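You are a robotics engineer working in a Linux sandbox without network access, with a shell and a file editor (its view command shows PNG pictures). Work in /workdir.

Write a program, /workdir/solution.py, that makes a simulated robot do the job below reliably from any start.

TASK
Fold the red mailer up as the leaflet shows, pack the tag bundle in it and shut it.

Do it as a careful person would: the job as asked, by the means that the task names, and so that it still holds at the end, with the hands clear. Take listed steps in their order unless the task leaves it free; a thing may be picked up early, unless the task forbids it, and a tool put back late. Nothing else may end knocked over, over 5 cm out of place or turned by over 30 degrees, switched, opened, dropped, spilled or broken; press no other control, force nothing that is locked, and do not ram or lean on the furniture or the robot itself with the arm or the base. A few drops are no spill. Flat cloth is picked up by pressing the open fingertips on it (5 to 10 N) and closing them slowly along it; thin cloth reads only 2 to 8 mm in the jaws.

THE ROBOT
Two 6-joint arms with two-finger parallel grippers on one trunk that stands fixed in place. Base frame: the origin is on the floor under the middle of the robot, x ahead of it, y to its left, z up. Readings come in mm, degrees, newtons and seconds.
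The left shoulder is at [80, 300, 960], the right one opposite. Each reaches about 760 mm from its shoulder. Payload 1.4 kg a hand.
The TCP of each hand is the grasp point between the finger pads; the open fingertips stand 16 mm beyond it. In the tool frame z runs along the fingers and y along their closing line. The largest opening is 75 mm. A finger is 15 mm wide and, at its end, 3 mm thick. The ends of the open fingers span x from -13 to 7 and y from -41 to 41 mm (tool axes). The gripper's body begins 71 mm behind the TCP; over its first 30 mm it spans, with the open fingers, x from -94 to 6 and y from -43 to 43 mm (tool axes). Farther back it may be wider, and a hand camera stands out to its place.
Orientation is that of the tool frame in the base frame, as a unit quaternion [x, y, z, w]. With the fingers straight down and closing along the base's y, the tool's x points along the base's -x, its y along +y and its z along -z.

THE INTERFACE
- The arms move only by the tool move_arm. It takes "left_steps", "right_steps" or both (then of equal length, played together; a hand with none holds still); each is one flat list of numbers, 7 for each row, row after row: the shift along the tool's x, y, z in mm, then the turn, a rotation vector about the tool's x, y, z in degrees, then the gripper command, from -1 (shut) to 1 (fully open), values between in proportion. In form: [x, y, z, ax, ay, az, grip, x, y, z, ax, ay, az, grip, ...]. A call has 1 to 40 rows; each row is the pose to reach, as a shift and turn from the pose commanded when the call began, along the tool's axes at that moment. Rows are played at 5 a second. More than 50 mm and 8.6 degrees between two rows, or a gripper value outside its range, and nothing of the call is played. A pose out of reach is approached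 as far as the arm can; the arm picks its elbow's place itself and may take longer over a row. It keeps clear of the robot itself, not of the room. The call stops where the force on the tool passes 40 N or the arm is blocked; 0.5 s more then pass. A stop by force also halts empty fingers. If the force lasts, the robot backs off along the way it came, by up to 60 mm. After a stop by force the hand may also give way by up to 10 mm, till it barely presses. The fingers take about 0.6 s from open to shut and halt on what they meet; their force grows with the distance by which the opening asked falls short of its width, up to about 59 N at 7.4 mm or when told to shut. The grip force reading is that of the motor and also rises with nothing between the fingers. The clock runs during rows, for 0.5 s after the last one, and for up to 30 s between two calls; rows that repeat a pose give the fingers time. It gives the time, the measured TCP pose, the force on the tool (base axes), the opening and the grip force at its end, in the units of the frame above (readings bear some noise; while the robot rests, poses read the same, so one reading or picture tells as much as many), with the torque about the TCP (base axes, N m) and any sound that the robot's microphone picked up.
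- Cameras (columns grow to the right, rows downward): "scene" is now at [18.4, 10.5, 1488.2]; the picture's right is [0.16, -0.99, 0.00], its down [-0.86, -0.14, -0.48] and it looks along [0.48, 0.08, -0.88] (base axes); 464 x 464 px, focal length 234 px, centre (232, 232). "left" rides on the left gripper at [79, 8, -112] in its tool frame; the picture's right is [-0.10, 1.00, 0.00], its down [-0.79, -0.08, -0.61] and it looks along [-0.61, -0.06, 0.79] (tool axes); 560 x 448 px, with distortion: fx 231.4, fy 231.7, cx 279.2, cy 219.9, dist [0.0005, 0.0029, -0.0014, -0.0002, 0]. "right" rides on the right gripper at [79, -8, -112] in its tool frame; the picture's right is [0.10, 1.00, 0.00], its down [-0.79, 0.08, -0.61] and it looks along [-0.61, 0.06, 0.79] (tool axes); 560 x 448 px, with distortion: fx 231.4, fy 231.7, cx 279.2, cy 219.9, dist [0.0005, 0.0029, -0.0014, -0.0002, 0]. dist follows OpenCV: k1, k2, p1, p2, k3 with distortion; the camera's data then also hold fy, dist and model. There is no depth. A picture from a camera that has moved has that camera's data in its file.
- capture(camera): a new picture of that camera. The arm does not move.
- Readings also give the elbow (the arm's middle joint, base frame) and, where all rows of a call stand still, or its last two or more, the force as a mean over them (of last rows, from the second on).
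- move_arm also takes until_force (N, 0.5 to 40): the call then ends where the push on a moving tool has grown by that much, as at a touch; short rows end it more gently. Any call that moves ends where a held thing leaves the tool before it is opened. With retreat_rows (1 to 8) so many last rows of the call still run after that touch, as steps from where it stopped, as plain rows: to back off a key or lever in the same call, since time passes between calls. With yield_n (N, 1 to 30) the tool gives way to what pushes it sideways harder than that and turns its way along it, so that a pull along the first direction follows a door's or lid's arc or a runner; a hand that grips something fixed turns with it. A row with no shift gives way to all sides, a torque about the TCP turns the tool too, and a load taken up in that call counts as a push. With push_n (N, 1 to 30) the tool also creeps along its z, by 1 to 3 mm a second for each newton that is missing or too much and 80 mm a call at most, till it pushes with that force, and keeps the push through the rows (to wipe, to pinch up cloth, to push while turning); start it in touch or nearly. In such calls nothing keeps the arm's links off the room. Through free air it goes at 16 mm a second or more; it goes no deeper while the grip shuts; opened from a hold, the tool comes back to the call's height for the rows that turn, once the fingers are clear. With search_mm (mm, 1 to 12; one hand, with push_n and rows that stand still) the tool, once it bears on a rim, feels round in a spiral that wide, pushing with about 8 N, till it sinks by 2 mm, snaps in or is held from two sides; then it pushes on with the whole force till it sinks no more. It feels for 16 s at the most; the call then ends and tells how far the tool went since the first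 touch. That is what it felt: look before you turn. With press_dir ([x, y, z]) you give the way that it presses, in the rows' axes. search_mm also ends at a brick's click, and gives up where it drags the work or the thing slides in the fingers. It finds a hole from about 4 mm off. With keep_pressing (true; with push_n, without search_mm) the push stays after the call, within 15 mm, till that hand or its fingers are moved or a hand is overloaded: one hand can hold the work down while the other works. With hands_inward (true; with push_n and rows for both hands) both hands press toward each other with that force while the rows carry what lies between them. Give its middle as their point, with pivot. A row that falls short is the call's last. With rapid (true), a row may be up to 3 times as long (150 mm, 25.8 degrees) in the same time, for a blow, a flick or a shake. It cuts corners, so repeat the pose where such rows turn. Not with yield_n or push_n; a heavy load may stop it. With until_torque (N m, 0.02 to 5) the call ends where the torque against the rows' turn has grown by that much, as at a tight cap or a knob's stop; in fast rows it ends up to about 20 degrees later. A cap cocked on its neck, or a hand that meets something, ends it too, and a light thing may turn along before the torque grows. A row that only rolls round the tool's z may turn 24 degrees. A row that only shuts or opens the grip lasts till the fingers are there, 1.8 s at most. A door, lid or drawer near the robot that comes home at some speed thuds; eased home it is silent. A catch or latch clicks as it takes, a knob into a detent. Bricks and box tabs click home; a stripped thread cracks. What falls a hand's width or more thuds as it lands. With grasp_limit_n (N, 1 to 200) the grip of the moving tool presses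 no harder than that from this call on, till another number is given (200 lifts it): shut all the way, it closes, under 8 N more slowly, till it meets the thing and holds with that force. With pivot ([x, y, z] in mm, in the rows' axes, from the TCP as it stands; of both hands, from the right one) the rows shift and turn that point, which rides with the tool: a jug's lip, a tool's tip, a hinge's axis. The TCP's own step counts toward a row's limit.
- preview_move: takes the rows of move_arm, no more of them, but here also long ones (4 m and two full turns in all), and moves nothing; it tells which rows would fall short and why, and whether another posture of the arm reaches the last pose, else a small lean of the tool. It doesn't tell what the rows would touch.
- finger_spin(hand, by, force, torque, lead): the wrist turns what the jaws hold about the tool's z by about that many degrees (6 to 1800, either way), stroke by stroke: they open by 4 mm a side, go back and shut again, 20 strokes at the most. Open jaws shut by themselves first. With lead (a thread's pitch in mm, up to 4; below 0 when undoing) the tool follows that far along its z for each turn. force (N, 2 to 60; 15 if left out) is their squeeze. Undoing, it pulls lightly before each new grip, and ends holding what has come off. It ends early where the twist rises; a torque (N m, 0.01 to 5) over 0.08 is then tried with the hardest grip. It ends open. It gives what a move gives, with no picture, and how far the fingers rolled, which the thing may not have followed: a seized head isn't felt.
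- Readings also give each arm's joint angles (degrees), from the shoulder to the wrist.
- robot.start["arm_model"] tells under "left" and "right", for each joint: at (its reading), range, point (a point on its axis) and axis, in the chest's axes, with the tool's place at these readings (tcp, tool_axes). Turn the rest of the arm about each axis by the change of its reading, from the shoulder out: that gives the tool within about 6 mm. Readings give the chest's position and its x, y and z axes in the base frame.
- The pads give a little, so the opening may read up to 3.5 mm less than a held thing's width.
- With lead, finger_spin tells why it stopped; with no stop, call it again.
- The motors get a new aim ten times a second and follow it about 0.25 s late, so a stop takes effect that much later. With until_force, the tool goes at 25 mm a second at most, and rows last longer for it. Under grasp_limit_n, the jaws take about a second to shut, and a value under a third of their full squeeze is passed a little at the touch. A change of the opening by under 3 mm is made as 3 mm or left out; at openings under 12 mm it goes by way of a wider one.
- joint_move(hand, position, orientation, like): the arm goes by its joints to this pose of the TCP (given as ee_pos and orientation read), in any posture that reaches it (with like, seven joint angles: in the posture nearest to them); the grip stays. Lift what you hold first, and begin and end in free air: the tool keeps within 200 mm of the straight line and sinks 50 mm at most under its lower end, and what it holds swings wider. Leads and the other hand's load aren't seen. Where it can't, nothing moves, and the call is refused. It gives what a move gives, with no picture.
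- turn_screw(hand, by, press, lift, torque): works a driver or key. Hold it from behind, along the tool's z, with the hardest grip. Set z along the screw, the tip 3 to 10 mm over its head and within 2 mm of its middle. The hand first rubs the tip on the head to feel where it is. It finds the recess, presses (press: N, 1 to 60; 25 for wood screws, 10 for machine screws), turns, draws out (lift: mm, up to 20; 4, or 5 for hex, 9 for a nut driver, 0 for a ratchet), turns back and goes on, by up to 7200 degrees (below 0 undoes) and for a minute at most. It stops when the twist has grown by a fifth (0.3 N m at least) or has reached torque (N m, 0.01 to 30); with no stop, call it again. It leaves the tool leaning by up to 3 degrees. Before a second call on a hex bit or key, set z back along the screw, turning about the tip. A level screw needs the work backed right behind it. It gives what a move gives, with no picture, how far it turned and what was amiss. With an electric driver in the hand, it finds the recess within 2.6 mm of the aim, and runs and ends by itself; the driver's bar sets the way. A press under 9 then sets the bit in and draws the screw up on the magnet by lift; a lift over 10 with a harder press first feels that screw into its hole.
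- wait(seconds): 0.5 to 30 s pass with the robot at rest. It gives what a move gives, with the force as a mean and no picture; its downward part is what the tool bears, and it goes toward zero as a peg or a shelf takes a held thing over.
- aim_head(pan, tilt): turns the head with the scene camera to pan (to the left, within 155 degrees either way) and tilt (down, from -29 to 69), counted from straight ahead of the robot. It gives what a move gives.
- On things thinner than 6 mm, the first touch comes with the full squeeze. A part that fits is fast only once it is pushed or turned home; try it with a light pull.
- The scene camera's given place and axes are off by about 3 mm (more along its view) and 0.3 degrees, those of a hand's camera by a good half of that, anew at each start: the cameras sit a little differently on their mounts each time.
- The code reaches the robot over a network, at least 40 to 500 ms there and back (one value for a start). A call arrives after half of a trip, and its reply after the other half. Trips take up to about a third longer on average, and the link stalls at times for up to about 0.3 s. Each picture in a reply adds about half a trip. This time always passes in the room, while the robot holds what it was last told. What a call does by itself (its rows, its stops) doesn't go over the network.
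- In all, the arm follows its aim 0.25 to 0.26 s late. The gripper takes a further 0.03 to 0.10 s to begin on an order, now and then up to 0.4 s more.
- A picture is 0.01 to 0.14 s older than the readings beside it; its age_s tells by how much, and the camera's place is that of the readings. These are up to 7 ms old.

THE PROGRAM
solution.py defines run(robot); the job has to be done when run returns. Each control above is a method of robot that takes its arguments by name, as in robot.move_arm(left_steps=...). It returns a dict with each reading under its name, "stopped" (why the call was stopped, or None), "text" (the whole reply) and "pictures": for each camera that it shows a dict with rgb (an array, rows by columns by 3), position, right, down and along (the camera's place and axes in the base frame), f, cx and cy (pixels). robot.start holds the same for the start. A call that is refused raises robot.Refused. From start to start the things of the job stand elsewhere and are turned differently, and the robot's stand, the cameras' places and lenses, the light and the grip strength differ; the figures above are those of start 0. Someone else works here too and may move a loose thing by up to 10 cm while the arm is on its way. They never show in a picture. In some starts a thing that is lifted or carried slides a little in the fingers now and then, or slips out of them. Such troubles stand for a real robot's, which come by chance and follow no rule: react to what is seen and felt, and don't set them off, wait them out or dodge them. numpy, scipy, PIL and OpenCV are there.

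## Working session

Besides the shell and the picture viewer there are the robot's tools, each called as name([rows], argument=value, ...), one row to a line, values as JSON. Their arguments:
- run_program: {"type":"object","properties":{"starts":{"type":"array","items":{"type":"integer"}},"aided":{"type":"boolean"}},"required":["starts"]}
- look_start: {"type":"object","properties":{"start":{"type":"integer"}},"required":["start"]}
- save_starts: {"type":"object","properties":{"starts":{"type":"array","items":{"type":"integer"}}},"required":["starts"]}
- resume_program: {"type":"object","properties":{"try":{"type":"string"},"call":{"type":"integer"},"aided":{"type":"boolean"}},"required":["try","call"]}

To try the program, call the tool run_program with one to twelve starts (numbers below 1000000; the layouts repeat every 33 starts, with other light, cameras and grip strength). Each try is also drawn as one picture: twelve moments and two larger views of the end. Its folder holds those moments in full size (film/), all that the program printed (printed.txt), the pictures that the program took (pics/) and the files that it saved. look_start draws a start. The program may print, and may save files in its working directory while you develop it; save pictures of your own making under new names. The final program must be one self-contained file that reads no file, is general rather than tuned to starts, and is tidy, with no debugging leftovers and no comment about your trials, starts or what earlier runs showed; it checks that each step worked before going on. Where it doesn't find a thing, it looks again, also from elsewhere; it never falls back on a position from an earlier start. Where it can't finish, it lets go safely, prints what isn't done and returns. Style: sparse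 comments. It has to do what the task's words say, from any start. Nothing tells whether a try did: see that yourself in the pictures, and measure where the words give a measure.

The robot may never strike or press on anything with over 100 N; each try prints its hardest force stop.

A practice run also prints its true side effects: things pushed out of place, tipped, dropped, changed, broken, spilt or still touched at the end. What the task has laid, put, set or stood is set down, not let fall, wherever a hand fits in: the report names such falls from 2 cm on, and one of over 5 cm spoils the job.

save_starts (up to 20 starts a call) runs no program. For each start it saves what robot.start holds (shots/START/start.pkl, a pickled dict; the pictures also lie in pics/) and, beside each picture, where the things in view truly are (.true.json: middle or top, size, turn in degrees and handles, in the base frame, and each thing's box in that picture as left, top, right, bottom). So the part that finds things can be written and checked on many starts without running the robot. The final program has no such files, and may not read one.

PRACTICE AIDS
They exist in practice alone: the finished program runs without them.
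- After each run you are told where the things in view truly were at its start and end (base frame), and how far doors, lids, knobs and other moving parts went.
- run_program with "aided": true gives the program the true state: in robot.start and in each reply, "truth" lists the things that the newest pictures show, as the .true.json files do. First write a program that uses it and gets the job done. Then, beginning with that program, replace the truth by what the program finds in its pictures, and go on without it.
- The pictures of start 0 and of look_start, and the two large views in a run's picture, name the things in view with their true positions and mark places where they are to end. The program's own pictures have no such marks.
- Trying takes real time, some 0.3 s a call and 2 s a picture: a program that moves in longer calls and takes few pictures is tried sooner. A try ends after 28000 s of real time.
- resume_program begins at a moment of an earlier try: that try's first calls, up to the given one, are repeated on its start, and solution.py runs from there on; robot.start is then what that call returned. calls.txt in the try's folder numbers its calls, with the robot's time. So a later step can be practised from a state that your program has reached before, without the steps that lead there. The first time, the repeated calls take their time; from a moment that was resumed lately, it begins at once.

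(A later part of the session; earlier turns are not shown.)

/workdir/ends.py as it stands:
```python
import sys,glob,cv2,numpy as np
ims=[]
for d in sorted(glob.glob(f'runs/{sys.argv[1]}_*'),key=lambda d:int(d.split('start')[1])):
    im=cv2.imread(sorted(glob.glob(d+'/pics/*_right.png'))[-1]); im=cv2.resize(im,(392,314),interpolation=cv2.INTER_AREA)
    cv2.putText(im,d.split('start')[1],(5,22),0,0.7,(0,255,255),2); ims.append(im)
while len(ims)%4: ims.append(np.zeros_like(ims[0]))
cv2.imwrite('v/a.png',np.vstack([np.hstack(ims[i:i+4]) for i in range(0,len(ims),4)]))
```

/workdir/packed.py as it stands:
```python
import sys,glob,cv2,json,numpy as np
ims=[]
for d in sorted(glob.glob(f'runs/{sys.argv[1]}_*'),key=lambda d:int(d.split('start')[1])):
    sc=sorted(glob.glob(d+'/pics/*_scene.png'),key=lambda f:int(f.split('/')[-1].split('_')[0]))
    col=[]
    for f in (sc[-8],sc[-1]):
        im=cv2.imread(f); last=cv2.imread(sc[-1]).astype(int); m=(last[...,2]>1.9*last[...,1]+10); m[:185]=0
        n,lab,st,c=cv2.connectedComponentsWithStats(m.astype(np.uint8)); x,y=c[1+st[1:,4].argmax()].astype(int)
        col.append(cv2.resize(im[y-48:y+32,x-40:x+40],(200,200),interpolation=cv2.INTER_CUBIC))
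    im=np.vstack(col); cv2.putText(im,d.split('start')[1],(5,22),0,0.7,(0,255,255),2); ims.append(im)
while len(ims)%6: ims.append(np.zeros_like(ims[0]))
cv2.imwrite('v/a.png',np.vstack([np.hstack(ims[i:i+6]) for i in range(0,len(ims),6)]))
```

run_program(starts=[1347,1382,1414,1436,1472,1508,1544,1572,1589,1624,1662,1702])

```text
start 1347: the program ran to its end; ended at 701 s after 391 calls; force stops 0; side effects: none; picture: runs/123_start1347/film.png
truly, at the start (base frame, mm): red mailer middle [359.0, 238.0, 741.0], turned -46.0 degrees; tag bundle middle [430.0, -114.0, 751.0], turned 21.0 degrees; red mailer inside top [362.0, 241.0, 742.0], turned -46.0 degrees; red mailer right front ear middle [378.0, 121.0, 741.0], turned to -0.0 degrees (shut 90.0, open 0.0); red mailer left outer wall middle [287.0, 314.0, 741.0], turned to -0.0 degrees (shut 90.0, open 0.0); red mailer left wall top middle [269.0, 332.0, 741.0], turned to -0.0 degrees (shut 90.0, open 0.0); red mailer left front ear middle [243.0, 262.0, 741.0], turned to -0.0 degrees (shut 90.0, open 0.0); red mailer front wall middle [309.0, 190.0, 741.0], turned to 0.0 degrees (shut 90.0, open 0.0); red mailer left inner wall middle [252.0, 351.0, 741.0], turned to -0.0 degrees (shut 90.0, open 0.0); red mailer left back ear middle [341.0, 356.0, 741.0], turned to 0.0 degrees (shut 90.0, open 0.0); red mailer right wall top middle [449.0, 144.0, 741.0], turned to -0.0 degrees (shut 90.0, open 0.0); red mailer right outer wall middle [431.0, 163.0, 741.0], turned to -0.0 degrees (shut 90.0, open 0.0); red mailer right inner wall middle [466.0, 126.0, 741.0], turned to 0.0 degrees (shut 90.0, open 0.0); red mailer back wall middle [409.0, 286.0, 741.0], turned to -0.0 degrees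 (shut 90.0, open 0.0); red mailer left lid wing middle [398.0, 399.0, 741.0], turned to 0.0 degrees (shut 90.0, open 0.0); red mailer lid middle [459.0, 333.0, 741.0], turned to -0.0 degrees (shut 90.0, open 0.0)
truly, at the end (base frame, mm): red mailer inside top [405.0, 79.0, 742.0], turned -87.0 degrees; red mailer left wall top middle [397.0, 157.0, 788.0], turned to 92.6 degrees (shut 90.0, open 0.0); red mailer left outer wall middle [397.0, 159.0, 765.0], turned to 89.4 degrees (shut 90.0, open 0.0); red mailer left inner wall middle [397.0, 154.0, 765.0], turned to 86.5 degrees (shut 90.0, open 0.0); red mailer left lid wing middle [397.0, 151.0, 769.0], turned to 88.7 degrees (shut 90.0, open 0.0)
truly, parts that move: red mailer right front ear turns from 90 (shut) to 0 (open) degrees: -0 at the start, -1.2 to 92.5 on the way, 90.2 at the end; red mailer left outer wall turns from 90 (shut) to 0 (open) degrees: -0 at the start, -0 to 90.6 on the way, 89.4 at the end; red mailer left wall top turns from 90 (shut) to 0 (open) degrees: -0 at the start, -0.6 to 103.1 on the way, 92.6 at the end; red mailer left front ear turns from 90 (shut) to 0 (open) degrees: -0 at the start, -1.2 to 101.2 on the way, 89.4 at the end; red mailer front wall turns from 90 (shut) to 0 (open) degrees: 0 at the start, 0 to 89.8 on the way, 89.2 at the end; red mailer left inner wall turns from 90 (shut) to 0 (open) degrees: -0 at the start, -0.3 to 111.1 on the way, 86.5 at the end; red mailer left back ear turns from 90 (shut) to 0 (open) degrees: 0 at the start, -2.7 to 95 on the way, 89.4 at the end; red mailer right wall top turns from 90 (shut) to 0 (open) degrees: -0 at the start, -0 to 102.8 on the way, 92.5 at the end
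The mailer is packed and shut.

start 1382: the program ran to its end; ended at 767 s after 426 calls; force stops 0; side effects: none; picture: runs/123_start1382/film.png
truly, at the start (base frame, mm): red mailer middle [463.0, 235.0, 741.0], turned 177.0 degrees; tag bundle middle [509.0, -85.0, 751.0], turned 156.0 degrees; red mailer inside top [462.0, 231.0, 742.0], turned 177.0 degrees; red mailer right front ear middle [368.0, 308.0, 741.0], turned to -0.0 degrees (shut 90.0, open 0.0); red mailer right outer wall middle [358.0, 241.0, 741.0], turned to -0.0 degrees (shut 90.0, open 0.0); red mailer right wall top middle [332.0, 242.0, 741.0], turned to -0.0 degrees (shut 90.0, open 0.0); red mailer right inner wall middle [307.0, 243.0, 741.0], turned to 0.0 degrees (shut 90.0, open 0.0); red mailer right back ear middle [361.0, 173.0, 741.0], turned to 0.0 degrees (shut 90.0, open 0.0); red mailer front wall middle [466.0, 304.0, 741.0], turned to 0.0 degrees (shut 90.0, open 0.0); red mailer back wall middle [459.0, 166.0, 741.0], turned to -0.0 degrees (shut 90.0, open 0.0); red mailer right lid wing middle [366.0, 101.0, 741.0], turned to 0.0 degrees (shut 90.0, open 0.0); red mailer left front ear middle [564.0, 298.0, 741.0], turned to -0.0 degrees (shut 90.0, open 0.0); red mailer lid middle [456.0, 98.0, 741.0], turned to -0.0 degrees (shut 90.0, open 0.0); red mailer left outer wall middle [567.0, 230.0, 741.0], turned to -0.0 degrees (shut 90.0, open 0.0); red mailer left back ear middle [557.0, 163.0, 741.0], turned to 0.0 degrees (shut 90.0, open 0.0); red mailer left wall top middle [593.0, 229.0, 741.0], turned to -0.0 degrees (shut 90.0, open 0.0)
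truly, at the end (base frame, mm): red mailer inside top [405.0, 75.0, 742.0], turned -88.0 degrees; red mailer left wall top middle [397.0, 153.0, 788.0], turned to 92.9 degrees (shut 90.0, open 0.0); red mailer left outer wall middle [397.0, 155.0, 765.0], turned to 89.4 degrees (shut 90.0, open 0.0); red mailer left inner wall middle [397.0, 150.0, 765.0], turned to 86.2 degrees (shut 90.0, open 0.0); red mailer left lid wing middle [397.0, 147.0, 769.0], turned to 90.0 degrees (shut 90.0, open 0.0)
truly, parts that move: red mailer right front ear turns from 90 (shut) to 0 (open) degrees: -0 at the start, -1.3 to 90.3 on the way, 90.1 at the end; red mailer right outer wall turns from 90 (shut) to 0 (open) degrees: -0 at the start, -4.2 to 90.6 on the way, 89.4 at the end; red mailer right wall top turns from 90 (shut) to 0 (open) degrees: -0 at the start, -0 to 103.1 on the way, 93 at the end; red mailer right inner wall turns from 90 (shut) to 0 (open) degrees: 0 at the start, 0 to 112.8 on the way, 86.1 at the end; red mailer right back ear turns from 90 (shut) to 0 (open) degrees: 0 at the start, -3.1 to 90.2 on the way, 90.1 at the end; red mailer front wall turns from 90 (shut) to 0 (open) degrees: 0 at the start, 0 to 91.7 on the way, 89.1 at the end; red mailer back wall turns from 90 (shut) to 0 (open) degrees: -0 at the start, -0 to 139.6 on the way, 91.4 at the end; red mailer right lid wing turns from 90 (shut) to 0 (open) degrees: 0 at the start, -0.2 to 159.2 on the way, 90.7 at the end
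The mailer is packed and shut.

start 1414: the program ran to its end; ended at 745 s after 399 calls; force stops 0; side effects: none; picture: runs/123_start1414/film.png
truly, at the start (base frame, mm): red mailer middle [471.0, 118.0, 741.0], turned -132.0 degrees; tag bundle middle [630.0, -123.0, 751.0], turned -115.0 degrees; red mailer inside top [474.0, 116.0, 742.0], turned -132.0 degrees; red mailer right inner wall middle [367.0, 3.0, 741.0], turned to 0.0 degrees (shut 90.0, open 0.0); red mailer right wall top middle [383.0, 22.0, 741.0], turned to -0.0 degrees (shut 90.0, open 0.0); red mailer right outer wall middle [401.0, 41.0, 741.0], turned to -0.0 degrees (shut 90.0, open 0.0); red mailer right back ear middle [456.0, 0.0, 741.0], turned to 0.0 degrees (shut 90.0, open 0.0); red mailer right front ear middle [355.0, 91.0, 741.0], turned to -0.0 degrees (shut 90.0, open 0.0); red mailer right lid wing middle [514.0, -41.0, 741.0], turned to 0.0 degrees (shut 90.0, open 0.0); red mailer front wall middle [419.0, 165.0, 741.0], turned to 0.0 degrees (shut 90.0, open 0.0); red mailer left front ear middle [486.0, 237.0, 741.0], turned to -0.0 degrees (shut 90.0, open 0.0); red mailer back wall middle [522.0, 72.0, 741.0], turned to -0.0 degrees (shut 90.0, open 0.0); red mailer lid middle [573.0, 26.0, 741.0], turned to -0.0 degrees (shut 90.0, open 0.0); red mailer left outer wall middle [540.0, 196.0, 741.0], turned to -0.0 degrees (shut 90.0, open 0.0); red mailer tuck flap middle [621.0, -17.0, 741.0], turned to -0.0 degrees (shut 90.0, open 0.0); red mailer left wall top middle [558.0, 215.0, 741.0], turned to -0.0 degrees (shut 90.0, open 0.0)
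truly, at the end (base frame, mm): red mailer inside top [413.0, 72.0, 742.0], turned -87.0 degrees; red mailer left wall top middle [405.0, 151.0, 788.0], turned to 93.5 degrees (shut 90.0, open 0.0); red mailer left outer wall middle [405.0, 153.0, 765.0], turned to 89.4 degrees (shut 90.0, open 0.0)
truly, parts that move: red mailer right inner wall turns from 90 (shut) to 0 (open) degrees: 0 at the start, 0 to 109.5 on the way, 85.6 at the end; red mailer right wall top turns from 90 (shut) to 0 (open) degrees: -0 at the start, -0 to 101 on the way, 93.5 at the end; red mailer right outer wall turns from 90 (shut) to 0 (open) degrees: -0 at the start, -1.8 to 90.6 on the way, 89.4 at the end; red mailer right back ear turns from 90 (shut) to 0 (open) degrees: 0 at the start, -4.3 to 90.3 on the way, 90.3 at the end; red mailer right front ear turns from 90 (shut) to 0 (open) degrees: -0 at the start, -1.2 to 90.3 on the way, 90 at the end; red mailer right lid wing turns from 90 (shut) to 0 (open) degrees: 0 at the start, 0 to 156.8 on the way, 90.3 at the end; red mailer front wall turns from 90 (shut) to 0 (open) degrees: 0 at the start, 0 to 90.6 on the way, 89.2 at the end; red mailer left front ear turns from 90 (shut) to 0 (open) degrees: -0 at the start, -1.2 to 93.4 on the way, 89.4 at the end
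The mailer is packed and shut.

start 1436: the program ran to its end; ended at 814 s after 423 calls; force stops 0; side effects: none; picture: runs/123_start1436/film.png
truly, at the start (base frame, mm): red mailer middle [478.0, 256.0, 741.0], turned 179.0 degrees; tag bundle middle [576.0, -62.0, 751.0], turned -14.0 degrees; red mailer inside top [478.0, 252.0, 742.0], turned 179.0 degrees; red mailer right inner wall middle [322.0, 258.0, 741.0], turned to -0.0 degrees (shut 90.0, open 0.0); red mailer right wall top middle [348.0, 258.0, 741.0], turned to -0.0 degrees (shut 90.0, open 0.0); red mailer right outer wall middle [373.0, 257.0, 741.0], turned to -0.0 degrees (shut 90.0, open 0.0); red mailer right front ear middle [381.0, 325.0, 741.0], turned to -0.0 degrees (shut 90.0, open 0.0); red mailer right back ear middle [379.0, 189.0, 741.0], turned to 0.0 degrees (shut 90.0, open 0.0); red mailer right lid wing middle [386.0, 118.0, 741.0], turned to 0.0 degrees (shut 90.0, open 0.0); red mailer front wall middle [479.0, 325.0, 741.0], turned to 0.0 degrees (shut 90.0, open 0.0); red mailer back wall middle [477.0, 186.0, 741.0], turned to -0.0 degrees (shut 90.0, open 0.0); red mailer lid middle [476.0, 118.0, 741.0], turned to -0.0 degrees (shut 90.0, open 0.0); red mailer tuck flap middle [474.0, 53.0, 741.0], turned to -0.0 degrees (shut 90.0, open 0.0); red mailer left front ear middle [577.0, 322.0, 741.0], turned to -0.0 degrees (shut 90.0, open 0.0); red mailer left outer wall middle [582.0, 254.0, 741.0], turned to -0.0 degrees (shut 90.0, open 0.0); red mailer left back ear middle [575.0, 186.0, 741.0], turned to 0.0 degrees (shut 90.0, open 0.0)
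truly, at the end (base frame, mm): red mailer inside top [405.0, 102.0, 742.0], turned -83.0 degrees; red mailer left wall top middle [392.0, 179.0, 788.0], turned to 92.5 degrees (shut 90.0, open 0.0); red mailer left outer wall middle [391.0, 182.0, 765.0], turned to 89.4 degrees (shut 90.0, open 0.0); red mailer left inner wall middle [392.0, 177.0, 765.0], turned to 86.7 degrees (shut 90.0, open 0.0); red mailer left lid wing middle [392.0, 172.0, 769.0], turned to 93.9 degrees (shut 90.0, open 0.0)
truly, parts that move: red mailer right inner wall turns from 90 (shut) to 0 (open) degrees: -0 at the start, -0 to 116.7 on the way, 86 at the end; red mailer right wall top turns from 90 (shut) to 0 (open) degrees: -0 at the start, -0 to 94.7 on the way, 93.1 at the end; red mailer right outer wall turns from 90 (shut) to 0 (open) degrees: -0 at the start, -4.4 to 90.6 on the way, 89.4 at the end; red mailer right front ear turns from 90 (shut) to 0 (open) degrees: -0 at the start, -1.4 to 91.4 on the way, 90 at the end; red mailer right back ear turns from 90 (shut) to 0 (open) degrees: 0 at the start, -2.3 to 90.2 on the way, 89.9 at the end; red mailer right lid wing turns from 90 (shut) to 0 (open) degrees: 0 at the start, -0.2 to 160.4 on the way, 91.5 at the end; red mailer front wall turns from 90 (shut) to 0 (open) degrees: 0 at the start, 0 to 90.8 on the way, 89 at the end; red mailer back wall turns from 90 (shut) to 0 (open) degrees: -0 at the start, -0 to 139.1 on the way, 91.5 at the end
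The mailer is packed and shut.

start 1472: the program ran to its end; ended at 820 s after 457 calls; force stops 1, the hardest at 40 N; side effects: none; picture: runs/123_start1472/film.png
truly, at the start (base frame, mm): red mailer middle [564.0, 176.0, 741.0], turned 66.0 degrees; tag bundle middle [598.0, -95.0, 751.0], turned 145.0 degrees; red mailer inside top [560.0, 178.0, 742.0], turned 66.0 degrees; red mailer tuck flap middle [379.0, 261.0, 741.0], turned to -0.0 degrees (shut 90.0, open 0.0); red mailer lid middle [438.0, 233.0, 741.0], turned to -0.0 degrees (shut 90.0, open 0.0); red mailer left lid wing middle [400.0, 153.0, 741.0], turned to 0.0 degrees (shut 90.0, open 0.0); red mailer right lid wing middle [474.0, 315.0, 741.0], turned to 0.0 degrees (shut 90.0, open 0.0); red mailer back wall middle [500.0, 205.0, 741.0], turned to -0.0 degrees (shut 90.0, open 0.0); red mailer left back ear middle [461.0, 115.0, 741.0], turned to 0.0 degrees (shut 90.0, open 0.0); red mailer right back ear middle [542.0, 293.0, 741.0], turned to 0.0 degrees (shut 90.0, open 0.0); red mailer left outer wall middle [520.0, 81.0, 741.0], turned to -0.0 degrees (shut 90.0, open 0.0); red mailer left wall top middle [510.0, 58.0, 741.0], turned to 0.0 degrees (shut 90.0, open 0.0); red mailer left inner wall middle [499.0, 35.0, 741.0], turned to 0.0 degrees (shut 90.0, open 0.0); red mailer right outer wall middle [607.0, 272.0, 741.0], turned to -0.0 degrees (shut 90.0, open 0.0); red mailer right wall top middle [617.0, 295.0, 741.0], turned to -0.0 degrees (shut 90.0, open 0.0); red mailer right inner wall middle [628.0, 318.0, 741.0], turned to -0.0 degrees (shut 90.0, open 0.0)
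truly, at the end (base frame, mm): 
truly, parts that move: red mailer tuck flap turns from 90 (shut) to 0 (open) degrees: -0 at the start, -0 to 130.1 on the way, 88.2 at the end; red mailer lid turns from 90 (shut) to 0 (open) degrees: -0 at the start, -43.1 to 91.3 on the way, 91.3 at the end; red mailer left lid wing turns from 90 (shut) to 0 (open) degrees: 0 at the start, -0.2 to 162.7 on the way, 90.9 at the end; red mailer right lid wing turns from 90 (shut) to 0 (open) degrees: 0 at the start, -0.1 to 171.4 on the way, 93.7 at the end; red mailer back wall turns from 90 (shut) to 0 (open) degrees: -0 at the start, -0 to 139 on the way, 91.3 at the end; red mailer left back ear turns from 90 (shut) to 0 (open) degrees: 0 at the start, -2.1 to 92.8 on the way, 89.4 at the end; red mailer right back ear turns from 90 (shut) to 0 (open) degrees: 0 at the start, -2.1 to 93.1 on the way, 90.2 at the end; red mailer left outer wall turns from 90 (shut) to 0 (open) degrees: -0 at the start, -0.3 to 90.6 on the way, 89.4 at the end
Trouble: the arm stopped: stopped in row 5 (left hand): the force on the tool passed its limit at 40 N (the readings are from after the stop); the commanded pose is now the measured one
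The mailer is packed and shut.

start 1508: the program ran to its end; ended at 945 s after 434 calls; force stops 0; side effects: none; picture: runs/123_start1508/film.png
truly, at the start (base frame, mm): red mailer middle [500.0, 230.0, 741.0], turned -139.0 degrees; tag bundle middle [678.0, -84.0, 751.0], turned 133.0 degrees; red mailer inside top [502.0, 227.0, 742.0], turned -139.0 degrees; red mailer right front ear middle [381.0, 217.0, 741.0], turned to -0.0 degrees (shut 90.0, open 0.0); red mailer right wall top middle [401.0, 144.0, 741.0], turned to -0.0 degrees (shut 90.0, open 0.0); red mailer right inner wall middle [382.0, 128.0, 741.0], turned to -0.0 degrees (shut 90.0, open 0.0); red mailer right outer wall middle [421.0, 161.0, 741.0], turned to -0.0 degrees (shut 90.0, open 0.0); red mailer front wall middle [454.0, 282.0, 741.0], turned to 0.0 degrees (shut 90.0, open 0.0); red mailer right back ear middle [470.0, 114.0, 741.0], turned to 0.0 degrees (shut 90.0, open 0.0); red mailer back wall middle [545.0, 177.0, 741.0], turned to -0.0 degrees (shut 90.0, open 0.0); red mailer left outer wall middle [579.0, 298.0, 741.0], turned to -0.0 degrees (shut 90.0, open 0.0); red mailer right lid wing middle [523.0, 66.0, 741.0], turned to 0.0 degrees (shut 90.0, open 0.0); red mailer left wall top middle [598.0, 315.0, 741.0], turned to -0.0 degrees (shut 90.0, open 0.0); red mailer lid middle [590.0, 125.0, 741.0], turned to -0.0 degrees (shut 90.0, open 0.0); red mailer left back ear middle [618.0, 243.0, 741.0], turned to 0.0 degrees (shut 90.0, open 0.0); red mailer left inner wall middle [617.0, 331.0, 741.0], turned to 0.0 degrees (shut 90.0, open 0.0)
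truly, at the end (base frame, mm): red mailer inside top [409.0, 69.0, 742.0], turned -87.0 degrees; red mailer left wall top middle [401.0, 148.0, 788.0], turned to 92.4 degrees (shut 90.0, open 0.0); red mailer left outer wall middle [401.0, 150.0, 765.0], turned to 89.4 degrees (shut 90.0, open 0.0); red mailer left inner wall middle [401.0, 145.0, 765.0], turned to 86.7 degrees (shut 90.0, open 0.0); red mailer left lid wing middle [401.0, 141.0, 769.0], turned to 92.3 degrees (shut 90.0, open 0.0)
truly, parts that move: red mailer right front ear turns from 90 (shut) to 0 (open) degrees: -0 at the start, -1 to 93.4 on the way, 90.2 at the end; red mailer right wall top turns from 90 (shut) to 0 (open) degrees: -0 at the start, -0.2 to 99.1 on the way, 92.5 at the end; red mailer right inner wall turns from 90 (shut) to 0 (open) degrees: -0 at the start, -0 to 113.8 on the way, 86.6 at the end; red mailer right outer wall turns from 90 (shut) to 0 (open) degrees: -0 at the start, -5 to 90.6 on the way, 89.4 at the end; red mailer front wall turns from 90 (shut) to 0 (open) degrees: 0 at the start, 0 to 91.9 on the way, 89.3 at the end; red mailer right back ear turns from 90 (shut) to 0 (open) degrees: 0 at the start, -5.3 to 91.3 on the way, 90.3 at the end; red mailer back wall turns from 90 (shut) to 0 (open) degrees: -0 at the start, -0.1 to 141 on the way, 91.2 at the end; red mailer left outer wall turns from 90 (shut) to 0 (open) degrees: -0 at the start, -0.1 to 90.6 on the way, 89.4 at the end
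The mailer is packed and shut.

start 1544: the program ran to its end; ended at 726 s after 404 calls; force stops 0; side effects: none; picture: runs/123_start1544/film.png
truly, at the start (base frame, mm): red mailer middle [477.0, 16.0, 741.0], turned 71.0 degrees; tag bundle middle [614.0, -168.0, 751.0], turned -17.0 degrees; red mailer inside top [473.0, 17.0, 742.0], turned 71.0 degrees; red mailer tuck flap middle [285.0, 81.0, 741.0], turned to -0.0 degrees (shut 90.0, open 0.0); red mailer right lid wing middle [374.0, 145.0, 741.0], turned to 0.0 degrees (shut 90.0, open 0.0); red mailer lid middle [347.0, 60.0, 741.0], turned to -0.0 degrees (shut 90.0, open 0.0); red mailer back wall middle [411.0, 38.0, 741.0], turned to -0.0 degrees (shut 90.0, open 0.0); red mailer right back ear middle [444.0, 130.0, 741.0], turned to 0.0 degrees (shut 90.0, open 0.0); red mailer left lid wing middle [317.0, -24.0, 741.0], turned to 0.0 degrees (shut 90.0, open 0.0); red mailer left back ear middle [382.0, -55.0, 741.0], turned to 0.0 degrees (shut 90.0, open 0.0); red mailer right outer wall middle [511.0, 115.0, 741.0], turned to -0.0 degrees (shut 90.0, open 0.0); red mailer right wall top middle [519.0, 139.0, 741.0], turned to -0.0 degrees (shut 90.0, open 0.0); red mailer right inner wall middle [527.0, 163.0, 741.0], turned to -0.0 degrees (shut 90.0, open 0.0); red mailer left outer wall middle [444.0, -83.0, 741.0], turned to -0.0 degrees (shut 90.0, open 0.0); red mailer left wall top middle [435.0, -108.0, 741.0], turned to 0.0 degrees (shut 90.0, open 0.0); red mailer right front ear middle [573.0, 87.0, 741.0], turned to -0.0 degrees (shut 90.0, open 0.0)
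truly, at the end (base frame, mm): red mailer inside top [403.0, 79.0, 742.0], turned -85.0 degrees; red mailer left wall top middle [393.0, 158.0, 788.0], turned to 94.1 degrees (shut 90.0, open 0.0); red mailer left outer wall middle [392.0, 160.0, 765.0], turned to 89.4 degrees (shut 90.0, open 0.0); red mailer left inner wall middle [393.0, 155.0, 765.0], turned to 85.0 degrees (shut 90.0, open 0.0); red mailer left lid wing middle [392.0, 150.0, 769.0], turned to 93.1 degrees (shut 90.0, open 0.0)
truly, parts that move: red mailer tuck flap turns from 90 (shut) to 0 (open) degrees: -0 at the start, -0 to 131.7 on the way, 88.2 at the end; red mailer right lid wing turns from 90 (shut) to 0 (open) degrees: 0 at the start, 0 to 159.3 on the way, 92 at the end; red mailer lid turns from 90 (shut) to 0 (open) degrees: -0 at the start, -44.7 to 91.2 on the way, 91.2 at the end; red mailer back wall turns from 90 (shut) to 0 (open) degrees: -0 at the start, -0 to 139.9 on the way, 91.4 at the end; red mailer right back ear turns from 90 (shut) to 0 (open) degrees: 0 at the start, -3.5 to 90.2 on the way, 90.1 at the end; red mailer left lid wing turns from 90 (shut) to 0 (open) degrees: 0 at the start, -0.1 to 161.2 on the way, 93.1 at the end; red mailer left back ear turns from 90 (shut) to 0 (open) degrees: 0 at the start, -3.5 to 97.7 on the way, 89.4 at the end; red mailer right outer wall turns from 90 (shut) to 0 (open) degrees: -0 at the start, -3.2 to 90.6 on the way, 89.4 at the end
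The mailer is packed and shut.

start 1572: the program ran to its end; ended at 784 s after 415 calls; force stops 0; side effects: none; picture: runs/123_start1572/film.png
truly, at the start (base frame, mm): red mailer middle [466.0, 245.0, 741.0], turned -125.0 degrees; tag bundle middle [604.0, -105.0, 751.0], turned -56.0 degrees; red mailer inside top [469.0, 243.0, 742.0], turned -125.0 degrees; red mailer right front ear middle [354.0, 203.0, 741.0], turned to -0.0 degrees (shut 90.0, open 0.0); red mailer front wall middle [409.0, 284.0, 741.0], turned to 0.0 degrees (shut 90.0, open 0.0); red mailer right outer wall middle [406.0, 159.0, 741.0], turned to -0.0 degrees (shut 90.0, open 0.0); red mailer right wall top middle [392.0, 138.0, 741.0], turned to -0.0 degrees (shut 90.0, open 0.0); red mailer right inner wall middle [377.0, 117.0, 741.0], turned to 0.0 degrees (shut 90.0, open 0.0); red mailer left front ear middle [465.0, 364.0, 741.0], turned to -0.0 degrees (shut 90.0, open 0.0); red mailer right back ear middle [466.0, 126.0, 741.0], turned to 0.0 degrees (shut 90.0, open 0.0); red mailer left outer wall middle [525.0, 331.0, 741.0], turned to -0.0 degrees (shut 90.0, open 0.0); red mailer back wall middle [523.0, 205.0, 741.0], turned to -0.0 degrees (shut 90.0, open 0.0); red mailer left wall top middle [539.0, 352.0, 741.0], turned to -0.0 degrees (shut 90.0, open 0.0); red mailer left inner wall middle [554.0, 373.0, 741.0], turned to 0.0 degrees (shut 90.0, open 0.0); red mailer left back ear middle [577.0, 287.0, 741.0], turned to 0.0 degrees (shut 90.0, open 0.0); red mailer right lid wing middle [530.0, 92.0, 741.0], turned to 0.0 degrees (shut 90.0, open 0.0)
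truly, at the end (base frame, mm): red mailer inside top [408.0, 77.0, 742.0], turned -85.0 degrees; red mailer left wall top middle [397.0, 155.0, 788.0], turned to 93.2 degrees (shut 90.0, open 0.0); red mailer left outer wall middle [397.0, 157.0, 765.0], turned to 89.4 degrees (shut 90.0, open 0.0); red mailer left inner wall middle [397.0, 152.0, 765.0], turned to 85.9 degrees (shut 90.0, open 0.0); red mailer left lid wing middle [397.0, 149.0, 769.0], turned to 88.7 degrees (shut 90.0, open 0.0)
truly, parts that move: red mailer right front ear turns from 90 (shut) to 0 (open) degrees: -0 at the start, -1.1 to 90.7 on the way, 89.4 at the end; red mailer front wall turns from 90 (shut) to 0 (open) degrees: 0 at the start, 0 to 89.5 on the way, 89.4 at the end; red mailer right outer wall turns from 90 (shut) to 0 (open) degrees: -0 at the start, -5.5 to 90.6 on the way, 89.4 at the end; red mailer right wall top turns from 90 (shut) to 0 (open) degrees: -0 at the start, -0 to 103.2 on the way, 92.6 at the end; red mailer right inner wall turns from 90 (shut) to 0 (open) degrees: 0 at the start, 0 to 112.4 on the way, 86.5 at the end; red mailer left front ear turns from 90 (shut) to 0 (open) degrees: -0 at the start, -1.1 to 96.5 on the way, 89.4 at the end; red mailer right back ear turns from 90 (shut) to 0 (open) degrees: 0 at the start, -2.7 to 90.3 on the way, 90.3 at the end; red mailer left outer wall turns from 90 (shut) to 0 (open) degrees: -0 at the start, -0.1 to 90.6 on the way, 89.4 at the end
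The mailer is packed and shut.

start 1589: the program ran to its end; ended at 802 s after 437 calls; force stops 0; side effects: none; picture: runs/123_start1589/film.png
truly, at the start (base frame, mm): red mailer middle [536.0, 289.0, 741.0], turned 25.0 degrees; tag bundle middle [541.0, 38.0, 751.0], turned 135.0 degrees; red mailer inside top [534.0, 292.0, 742.0], turned 25.0 degrees; red mailer left inner wall middle [395.0, 223.0, 741.0], turned to -0.0 degrees (shut 90.0, open 0.0); red mailer left back ear middle [419.0, 309.0, 741.0], turned to 0.0 degrees (shut 90.0, open 0.0); red mailer left wall top middle [418.0, 234.0, 741.0], turned to -0.0 degrees (shut 90.0, open 0.0); red mailer left lid wing middle [396.0, 377.0, 741.0], turned to 0.0 degrees (shut 90.0, open 0.0); red mailer left outer wall middle [441.0, 245.0, 741.0], turned to -0.0 degrees (shut 90.0, open 0.0); red mailer left front ear middle [476.0, 186.0, 741.0], turned to -0.0 degrees (shut 90.0, open 0.0); red mailer back wall middle [506.0, 352.0, 741.0], turned to -0.0 degrees (shut 90.0, open 0.0); red mailer lid middle [478.0, 414.0, 741.0], turned to -0.0 degrees (shut 90.0, open 0.0); red mailer tuck flap middle [450.0, 473.0, 741.0], turned to -0.0 degrees (shut 90.0, open 0.0); red mailer front wall middle [565.0, 226.0, 741.0], turned to 0.0 degrees (shut 90.0, open 0.0); red mailer right back ear middle [596.0, 391.0, 741.0], turned to 0.0 degrees (shut 90.0, open 0.0); red mailer right outer wall middle [631.0, 333.0, 741.0], turned to -0.0 degrees (shut 90.0, open 0.0); red mailer right front ear middle [653.0, 268.0, 741.0], turned to -0.0 degrees (shut 90.0, open 0.0)
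truly, at the end (base frame, mm): red mailer inside top [428.0, 104.0, 742.0], turned -84.0 degrees; red mailer left wall top middle [416.0, 181.0, 788.0], turned to 94.0 degrees (shut 90.0, open 0.0); red mailer left outer wall middle [416.0, 184.0, 765.0], turned to 89.4 degrees (shut 90.0, open 0.0); red mailer left inner wall middle [417.0, 179.0, 765.0], turned to 85.1 degrees (shut 90.0, open 0.0); red mailer left lid wing middle [416.0, 174.0, 769.0], turned to 94.0 degrees (shut 90.0, open 0.0)
truly, parts that move: red mailer left inner wall turns from 90 (shut) to 0 (open) degrees: -0 at the start, -0 to 109.9 on the way, 85.1 at the end; red mailer left back ear turns from 90 (shut) to 0 (open) degrees: 0 at the start, -3.5 to 107.4 on the way, 89.4 at the end; red mailer left wall top turns from 90 (shut) to 0 (open) degrees: -0 at the start, -0 to 102.6 on the way, 94 at the end; red mailer left lid wing turns from 90 (shut) to 0 (open) degrees: 0 at the start, -0.3 to 162.6 on the way, 94 at the end; red mailer left outer wall turns from 90 (shut) to 0 (open) degrees: -0 at the start, -0.3 to 90.6 on the way, 89.4 at the end; red mailer left front ear turns from 90 (shut) to 0 (open) degrees: -0 at the start, -0.9 to 104.6 on the way, 89.4 at the end; red mailer back wall turns from 90 (shut) to 0 (open) degrees: -0 at the start, -0.1 to 140 on the way, 91.4 at the end; red mailer lid turns from 90 (shut) to 0 (open) degrees: -0 at the start, -44.4 to 91.2 on the way, 91.2 at the end
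The mailer is packed and shut.

start 1624: the program ran to its end; ended at 744 s after 410 calls; force stops 0; side effects: none; picture: runs/123_start1624/film.png
truly, at the start (base frame, mm): red mailer middle [412.0, -82.0, 741.0], turned -98.0 degrees; tag bundle middle [615.0, -256.0, 751.0], turned 4.0 degrees; red mailer inside top [416.0, -83.0, 742.0], turned -98.0 degrees; red mailer right front ear middle [332.0, -169.0, 741.0], turned to -0.0 degrees (shut 90.0, open 0.0); red mailer right inner wall middle [391.0, -236.0, 741.0], turned to 0.0 degrees (shut 90.0, open 0.0); red mailer right wall top middle [394.0, -211.0, 741.0], turned to -0.0 degrees (shut 90.0, open 0.0); red mailer left front ear middle [359.0, 24.0, 741.0], turned to -0.0 degrees (shut 90.0, open 0.0); red mailer right outer wall middle [398.0, -186.0, 741.0], turned to -0.0 degrees (shut 90.0, open 0.0); red mailer front wall middle [344.0, -72.0, 741.0], turned to 0.0 degrees (shut 90.0, open 0.0); red mailer left outer wall middle [427.0, 21.0, 741.0], turned to -0.0 degrees (shut 90.0, open 0.0); red mailer left wall top middle [431.0, 47.0, 741.0], turned to -0.0 degrees (shut 90.0, open 0.0); red mailer right back ear middle [466.0, -188.0, 741.0], turned to 0.0 degrees (shut 90.0, open 0.0); red mailer left inner wall middle [434.0, 72.0, 741.0], turned to 0.0 degrees (shut 90.0, open 0.0); red mailer back wall middle [481.0, -92.0, 741.0], turned to -0.0 degrees (shut 90.0, open 0.0); red mailer left back ear middle [493.0, 5.0, 741.0], turned to 0.0 degrees (shut 90.0, open 0.0); red mailer right lid wing middle [538.0, -190.0, 741.0], turned to 0.0 degrees (shut 90.0, open 0.0)
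truly, at the end (base frame, mm): red mailer inside top [409.0, 81.0, 742.0], turned -87.0 degrees; red mailer left wall top middle [401.0, 159.0, 788.0], turned to 92.4 degrees (shut 90.0, open 0.0); red mailer left outer wall middle [401.0, 161.0, 765.0], turned to 89.4 degrees (shut 90.0, open 0.0); red mailer left inner wall middle [402.0, 156.0, 765.0], turned to 86.8 degrees (shut 90.0, open 0.0); red mailer left lid wing middle [401.0, 152.0, 769.0], turned to 92.7 degrees (shut 90.0, open 0.0)
truly, parts that move: red mailer right front ear turns from 90 (shut) to 0 (open) degrees: -0 at the start, -1.3 to 90.7 on the way, 90.1 at the end; red mailer right inner wall turns from 90 (shut) to 0 (open) degrees: 0 at the start, 0 to 111.5 on the way, 86.7 at the end; red mailer right wall top turns from 90 (shut) to 0 (open) degrees: -0 at the start, -0 to 102.8 on the way, 92.4 at the end; red mailer left front ear turns from 90 (shut) to 0 (open) degrees: -0 at the start, -1.3 to 96 on the way, 89.4 at the end; red mailer right outer wall turns from 90 (shut) to 0 (open) degrees: -0 at the start, -1 to 90.5 on the way, 89.4 at the end; red mailer front wall turns from 90 (shut) to 0 (open) degrees: 0 at the start, 0 to 90.4 on the way, 89 at the end; red mailer left outer wall turns from 90 (shut) to 0 (open) degrees: -0 at the start, -0.1 to 90.5 on the way, 89.4 at the end; red mailer left wall top turns from 90 (shut) to 0 (open) degrees: -0 at the start, -0 to 103.3 on the way, 92.4 at the end
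The mailer is packed and shut.

start 1662: the program ran to its end; ended at 794 s after 381 calls; force stops 0; side effects: none; picture: runs/123_start1662/film.png
truly, at the start (base frame, mm): red mailer middle [384.0, 73.0, 741.0], turned -112.0 degrees; tag bundle middle [504.0, -100.0, 753.0], turned 5.0 degrees; red mailer inside top [387.0, 71.0, 742.0], turned -112.0 degrees; red mailer left front ear middle [358.0, 189.0, 741.0], turned to 0.0 degrees (shut 90.0, open 0.0); red mailer left outer wall middle [423.0, 169.0, 741.0], turned to -0.0 degrees (shut 90.0, open 0.0); red mailer left wall top middle [432.0, 193.0, 741.0], turned to -0.0 degrees (shut 90.0, open 0.0); red mailer front wall middle [320.0, 98.0, 741.0], turned to 0.0 degrees (shut 90.0, open 0.0); red mailer left inner wall middle [442.0, 217.0, 741.0], turned to 0.0 degrees (shut 90.0, open 0.0); red mailer left back ear middle [483.0, 138.0, 741.0], turned to 0.0 degrees (shut 90.0, open 0.0); red mailer back wall middle [448.0, 47.0, 741.0], turned to -0.0 degrees (shut 90.0, open 0.0); red mailer right front ear middle [284.0, 7.0, 741.0], turned to -0.0 degrees (shut 90.0, open 0.0); red mailer right outer wall middle [345.0, -24.0, 741.0], turned to -0.0 degrees (shut 90.0, open 0.0); red mailer left lid wing middle [546.0, 103.0, 741.0], turned to 0.0 degrees (shut 90.0, open 0.0); red mailer lid middle [512.0, 21.0, 741.0], turned to -0.0 degrees (shut 90.0, open 0.0); red mailer right wall top middle [335.0, -48.0, 741.0], turned to -0.0 degrees (shut 90.0, open 0.0); red mailer right back ear middle [410.0, -43.0, 741.0], turned to -0.0 degrees (shut 90.0, open 0.0)
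truly, at the end (base frame, mm): red mailer inside top [406.0, 81.0, 742.0], turned -86.0 degrees; red mailer left wall top middle [397.0, 159.0, 788.0], turned to 93.6 degrees (shut 90.0, open 0.0); red mailer left outer wall middle [397.0, 162.0, 765.0], turned to 89.4 degrees (shut 90.0, open 0.0); red mailer left inner wall middle [397.0, 157.0, 765.0], turned to 85.5 degrees (shut 90.0, open 0.0); red mailer left lid wing middle [397.0, 152.0, 769.0], turned to 92.5 degrees (shut 90.0, open 0.0)
truly, parts that move: red mailer left front ear turns from 90 (shut) to 0 (open) degrees: 0 at the start, -1.4 to 109 on the way, 89.4 at the end; red mailer left outer wall turns from 90 (shut) to 0 (open) degrees: -0 at the start, -0.1 to 90.6 on the way, 89.4 at the end; red mailer left wall top turns from 90 (shut) to 0 (open) degrees: -0 at the start, -0 to 102.7 on the way, 93.6 at the end; red mailer front wall turns from 90 (shut) to 0 (open) degrees: 0 at the start, 0 to 90.7 on the way, 89.1 at the end; red mailer left inner wall turns from 90 (shut) to 0 (open) degrees: 0 at the start, 0 to 110.3 on the way, 85.5 at the end; red mailer left back ear turns from 90 (shut) to 0 (open) degrees: 0 at the start, -2.5 to 97.3 on the way, 89.4 at the end; red mailer back wall turns from 90 (shut) to 0 (open) degrees: -0 at the start, -0 to 139.2 on the way, 91.4 at the end; red mailer right front ear turns from 90 (shut) to 0 (open) degrees: -0 at the start, -1.4 to 91.3 on the way, 90.1 at the end
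The mailer is packed and shut.

start 1702: the program ran to its end; ended at 838 s after 438 calls; force stops 0; side effects: none; picture: runs/123_start1702/film.png
truly, at the start (base frame, mm): red mailer middle [458.0, 193.0, 741.0], turned -116.0 degrees; tag bundle middle [717.0, -10.0, 751.0], turned 155.0 degrees; red mailer inside top [462.0, 192.0, 742.0], turned -116.0 degrees; red mailer front wall middle [396.0, 223.0, 741.0], turned to 0.0 degrees (shut 90.0, open 0.0); red mailer left front ear middle [439.0, 311.0, 741.0], turned to -0.0 degrees (shut 90.0, open 0.0); red mailer right front ear middle [355.0, 134.0, 741.0], turned to -0.0 degrees (shut 90.0, open 0.0); red mailer left outer wall middle [503.0, 287.0, 741.0], turned to -0.0 degrees (shut 90.0, open 0.0); red mailer left wall top middle [514.0, 311.0, 741.0], turned to -0.0 degrees (shut 90.0, open 0.0); red mailer left inner wall middle [525.0, 333.0, 741.0], turned to 0.0 degrees (shut 90.0, open 0.0); red mailer right outer wall middle [413.0, 99.0, 741.0], turned to -0.0 degrees (shut 90.0, open 0.0); red mailer right wall top middle [402.0, 76.0, 741.0], turned to -0.0 degrees (shut 90.0, open 0.0); red mailer back wall middle [521.0, 163.0, 741.0], turned to -0.0 degrees (shut 90.0, open 0.0); red mailer left back ear middle [561.0, 252.0, 741.0], turned to 0.0 degrees (shut 90.0, open 0.0); red mailer right inner wall middle [391.0, 53.0, 741.0], turned to 0.0 degrees (shut 90.0, open 0.0); red mailer right back ear middle [477.0, 76.0, 741.0], turned to 0.0 degrees (shut 90.0, open 0.0); red mailer lid middle [582.0, 134.0, 741.0], turned to -0.0 degrees (shut 90.0, open 0.0)
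truly, at the end (base frame, mm): red mailer inside top [404.0, 98.0, 742.0], turned -87.0 degrees; red mailer left wall top middle [396.0, 177.0, 788.0], turned to 92.6 degrees (shut 90.0, open 0.0); red mailer left outer wall middle [395.0, 179.0, 765.0], turned to 89.4 degrees (shut 90.0, open 0.0); red mailer left inner wall middle [396.0, 174.0, 765.0], turned to 86.5 degrees (shut 90.0, open 0.0); red mailer left lid wing middle [395.0, 170.0, 769.0], turned to 91.2 degrees (shut 90.0, open 0.0)
truly, parts that move: red mailer front wall turns from 90 (shut) to 0 (open) degrees: 0 at the start, 0 to 89.9 on the way, 89 at the end; red mailer left front ear turns from 90 (shut) to 0 (open) degrees: -0 at the start, -1.2 to 100.2 on the way, 89.4 at the end; red mailer right front ear turns from 90 (shut) to 0 (open) degrees: -0 at the start, -1.2 to 90.2 on the way, 90.1 at the end; red mailer left outer wall turns from 90 (shut) to 0 (open) degrees: -0 at the start, -0.9 to 90.6 on the way, 89.4 at the end; red mailer left wall top turns from 90 (shut) to 0 (open) degrees: -0 at the start, -0.1 to 103.1 on the way, 92.6 at the end; red mailer left inner wall turns from 90 (shut) to 0 (open) degrees: 0 at the start, 0 to 113.2 on the way, 86.5 at the end; red mailer right outer wall turns from 90 (shut) to 0 (open) degrees: -0 at the start, -3.3 to 90.6 on the way, 89.4 at the end; red mailer right wall top turns from 90 (shut) to 0 (open) degrees: -0 at the start, -0 to 103.3 on the way, 94.6 at the end
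The mailer is packed and shut.
```

```bash
cd /workdir; python3 packed.py 123; cp v/a.png v/b.png; python3 ends.py 123; grep -n -i -B6 -A8 'stop' runs/123_start1472/calls.txt | cut -c1-160 | head -50; head -5 runs/123_start1472/calls.txt | cut -c1-200
```

```text
1 2.0 s move_arm
2 3.2 s aim_head
3 3.3 s capture
4 4.2 s capture
5 9.3 s move_arm
```

View /workdir/v/b.png

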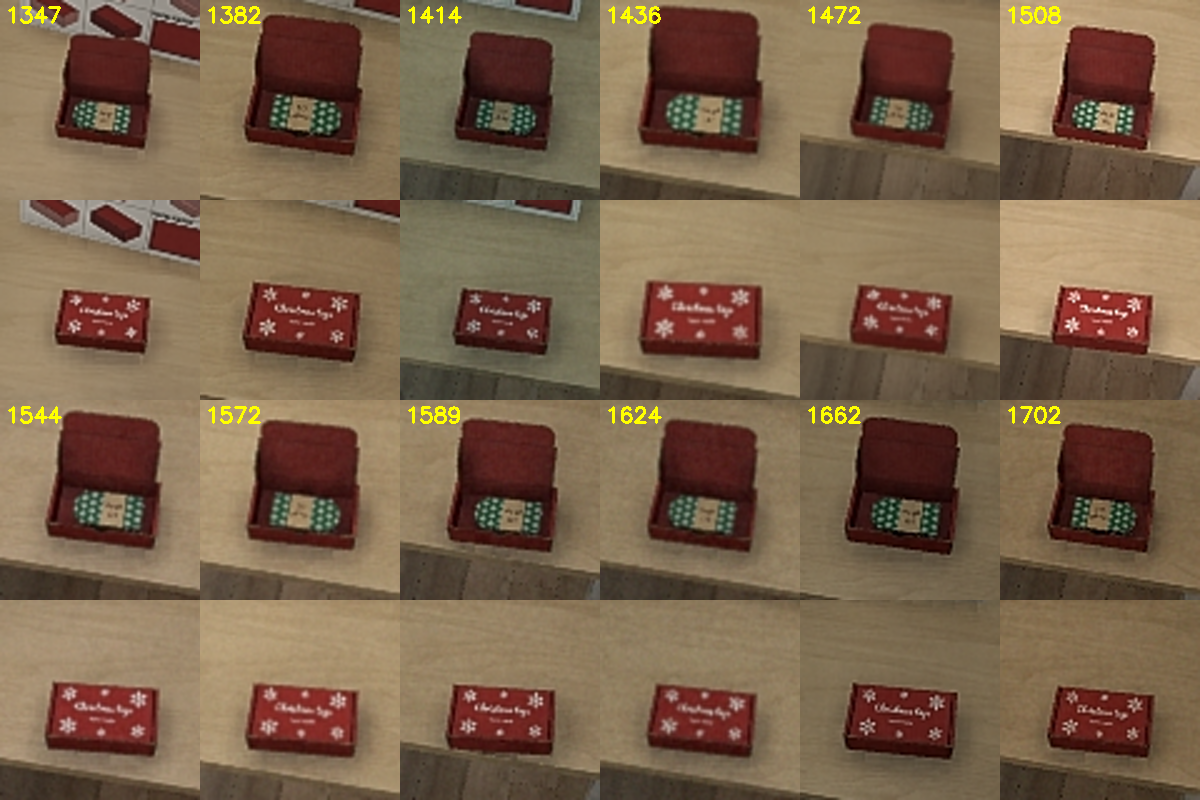

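View /workdir/v/a.png

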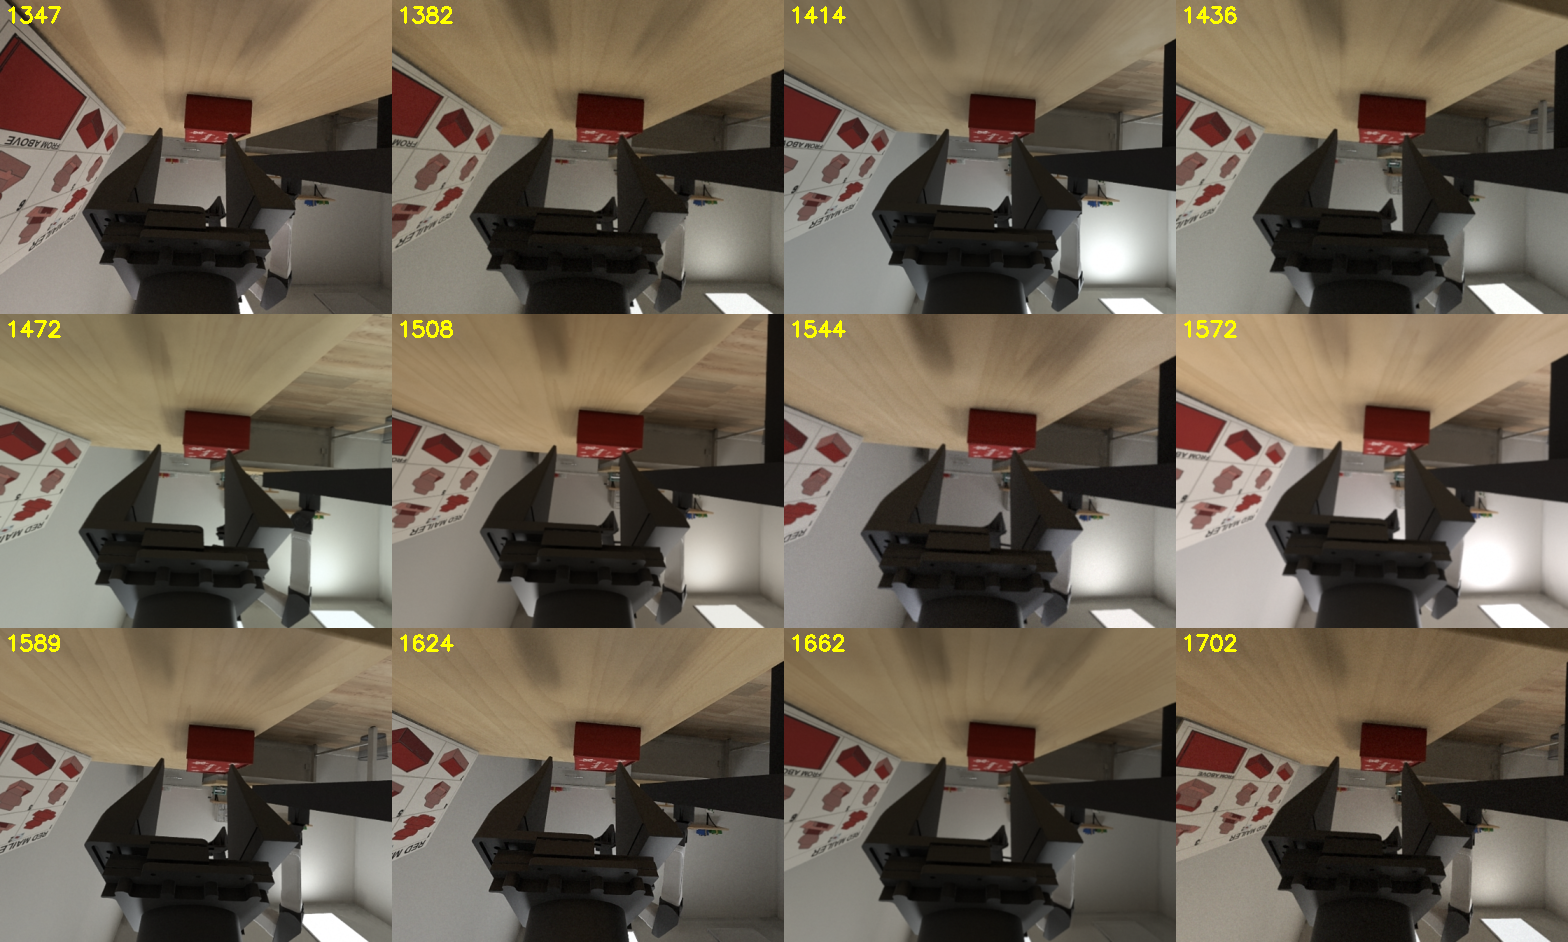

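```bash
cd /workdir && grep -n -B9 -A8 'joint_move' runs/123_start1472/calls.txt | cut -d- -f2- | cut -c1-60 | tr '\n' ';'; ls runs/123_start1472/pics/*.png | xargs -n1 basename | tr '\n' ' ' | cut -c1-1500
```

```text
41 86.9 s capture;42 87.0 s capture;43 88.5 s move_arm;44 89.5 s move_arm;45 89.5 s capture;46 89.7 s capture;47 89.8 s capture;48 92.3 s move_arm;49 93.7 s move_arm;50:50 94.5 s joint_move;51 96.7 s move_arm;52:52 97.5 s joint_move;53 99.6 s move_arm;54 102.9 s move_arm;55 108.0 s move_arm;56 108.7 s move_arm;57 109.8 s aim_head;58 109.8 s capture;59 110.7 s capture;60 114.3 s move_arm;000_left.png 000_right.png 000_scene.png 003_scene.png 004_scene.png 007_left.png 009_left.png 012_left.png 016_right.png 019_right.png 021_right.png 024_scene.png 025_scene.png 028_right.png 038_scene.png 039_scene.png 044_scene.png 045_left.png 046_right.png 051_scene.png 052_left.png 053_right.png 056_scene.png 057_left.png 058_right.png 072_scene.png 073_scene.png 075_left.png 078_left.png 080_left.png 084_right.png 087_right.png 089_right.png 092_scene.png 093_scene.png 097_scene.png 098_left.png 099_right.png 104_scene.png 105_left.png 106_right.png 110_scene.png 111_left.png 112_right.png 116_scene.png 117_left.png 118_right.png 121_scene.png 123_left.png 125_left.png 128_left.png 130_left.png 132_left.png 136_right.png 138_right.png 140_right.png 142_right.png 144_right.png 147_scene.png 148_scene.png 150_scene.png 151_right.png 154_scene.png 155_right.png 165_scene.png 166_left.png 167_right.png 169_scene.png 170_left.png 171_right.png 175_scene.png 176_left.png 177_right.png 182_scene.png 183_left.png 185_scene.png 186_left.png 189_scene.png 190_left.png 191_right.png 199_scene.png 201_scene.png 202_right.png 205_scene.png 206_right.png 212_scene.png 213_left.png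 214_right.png 223_scene.png 225_scene.png 226_right.png 229_scene.png 230_right.png 235_scene.png 236_left.png 237_right.png 242_scene.png 243_left.png 244_right.png 248_scene.png 250_scene.png 251_left.png 254_scene.png 255_left.png 260_scene.png 261_left.png 262_right.png 267_scene.png 268_left.png 269_ri
```

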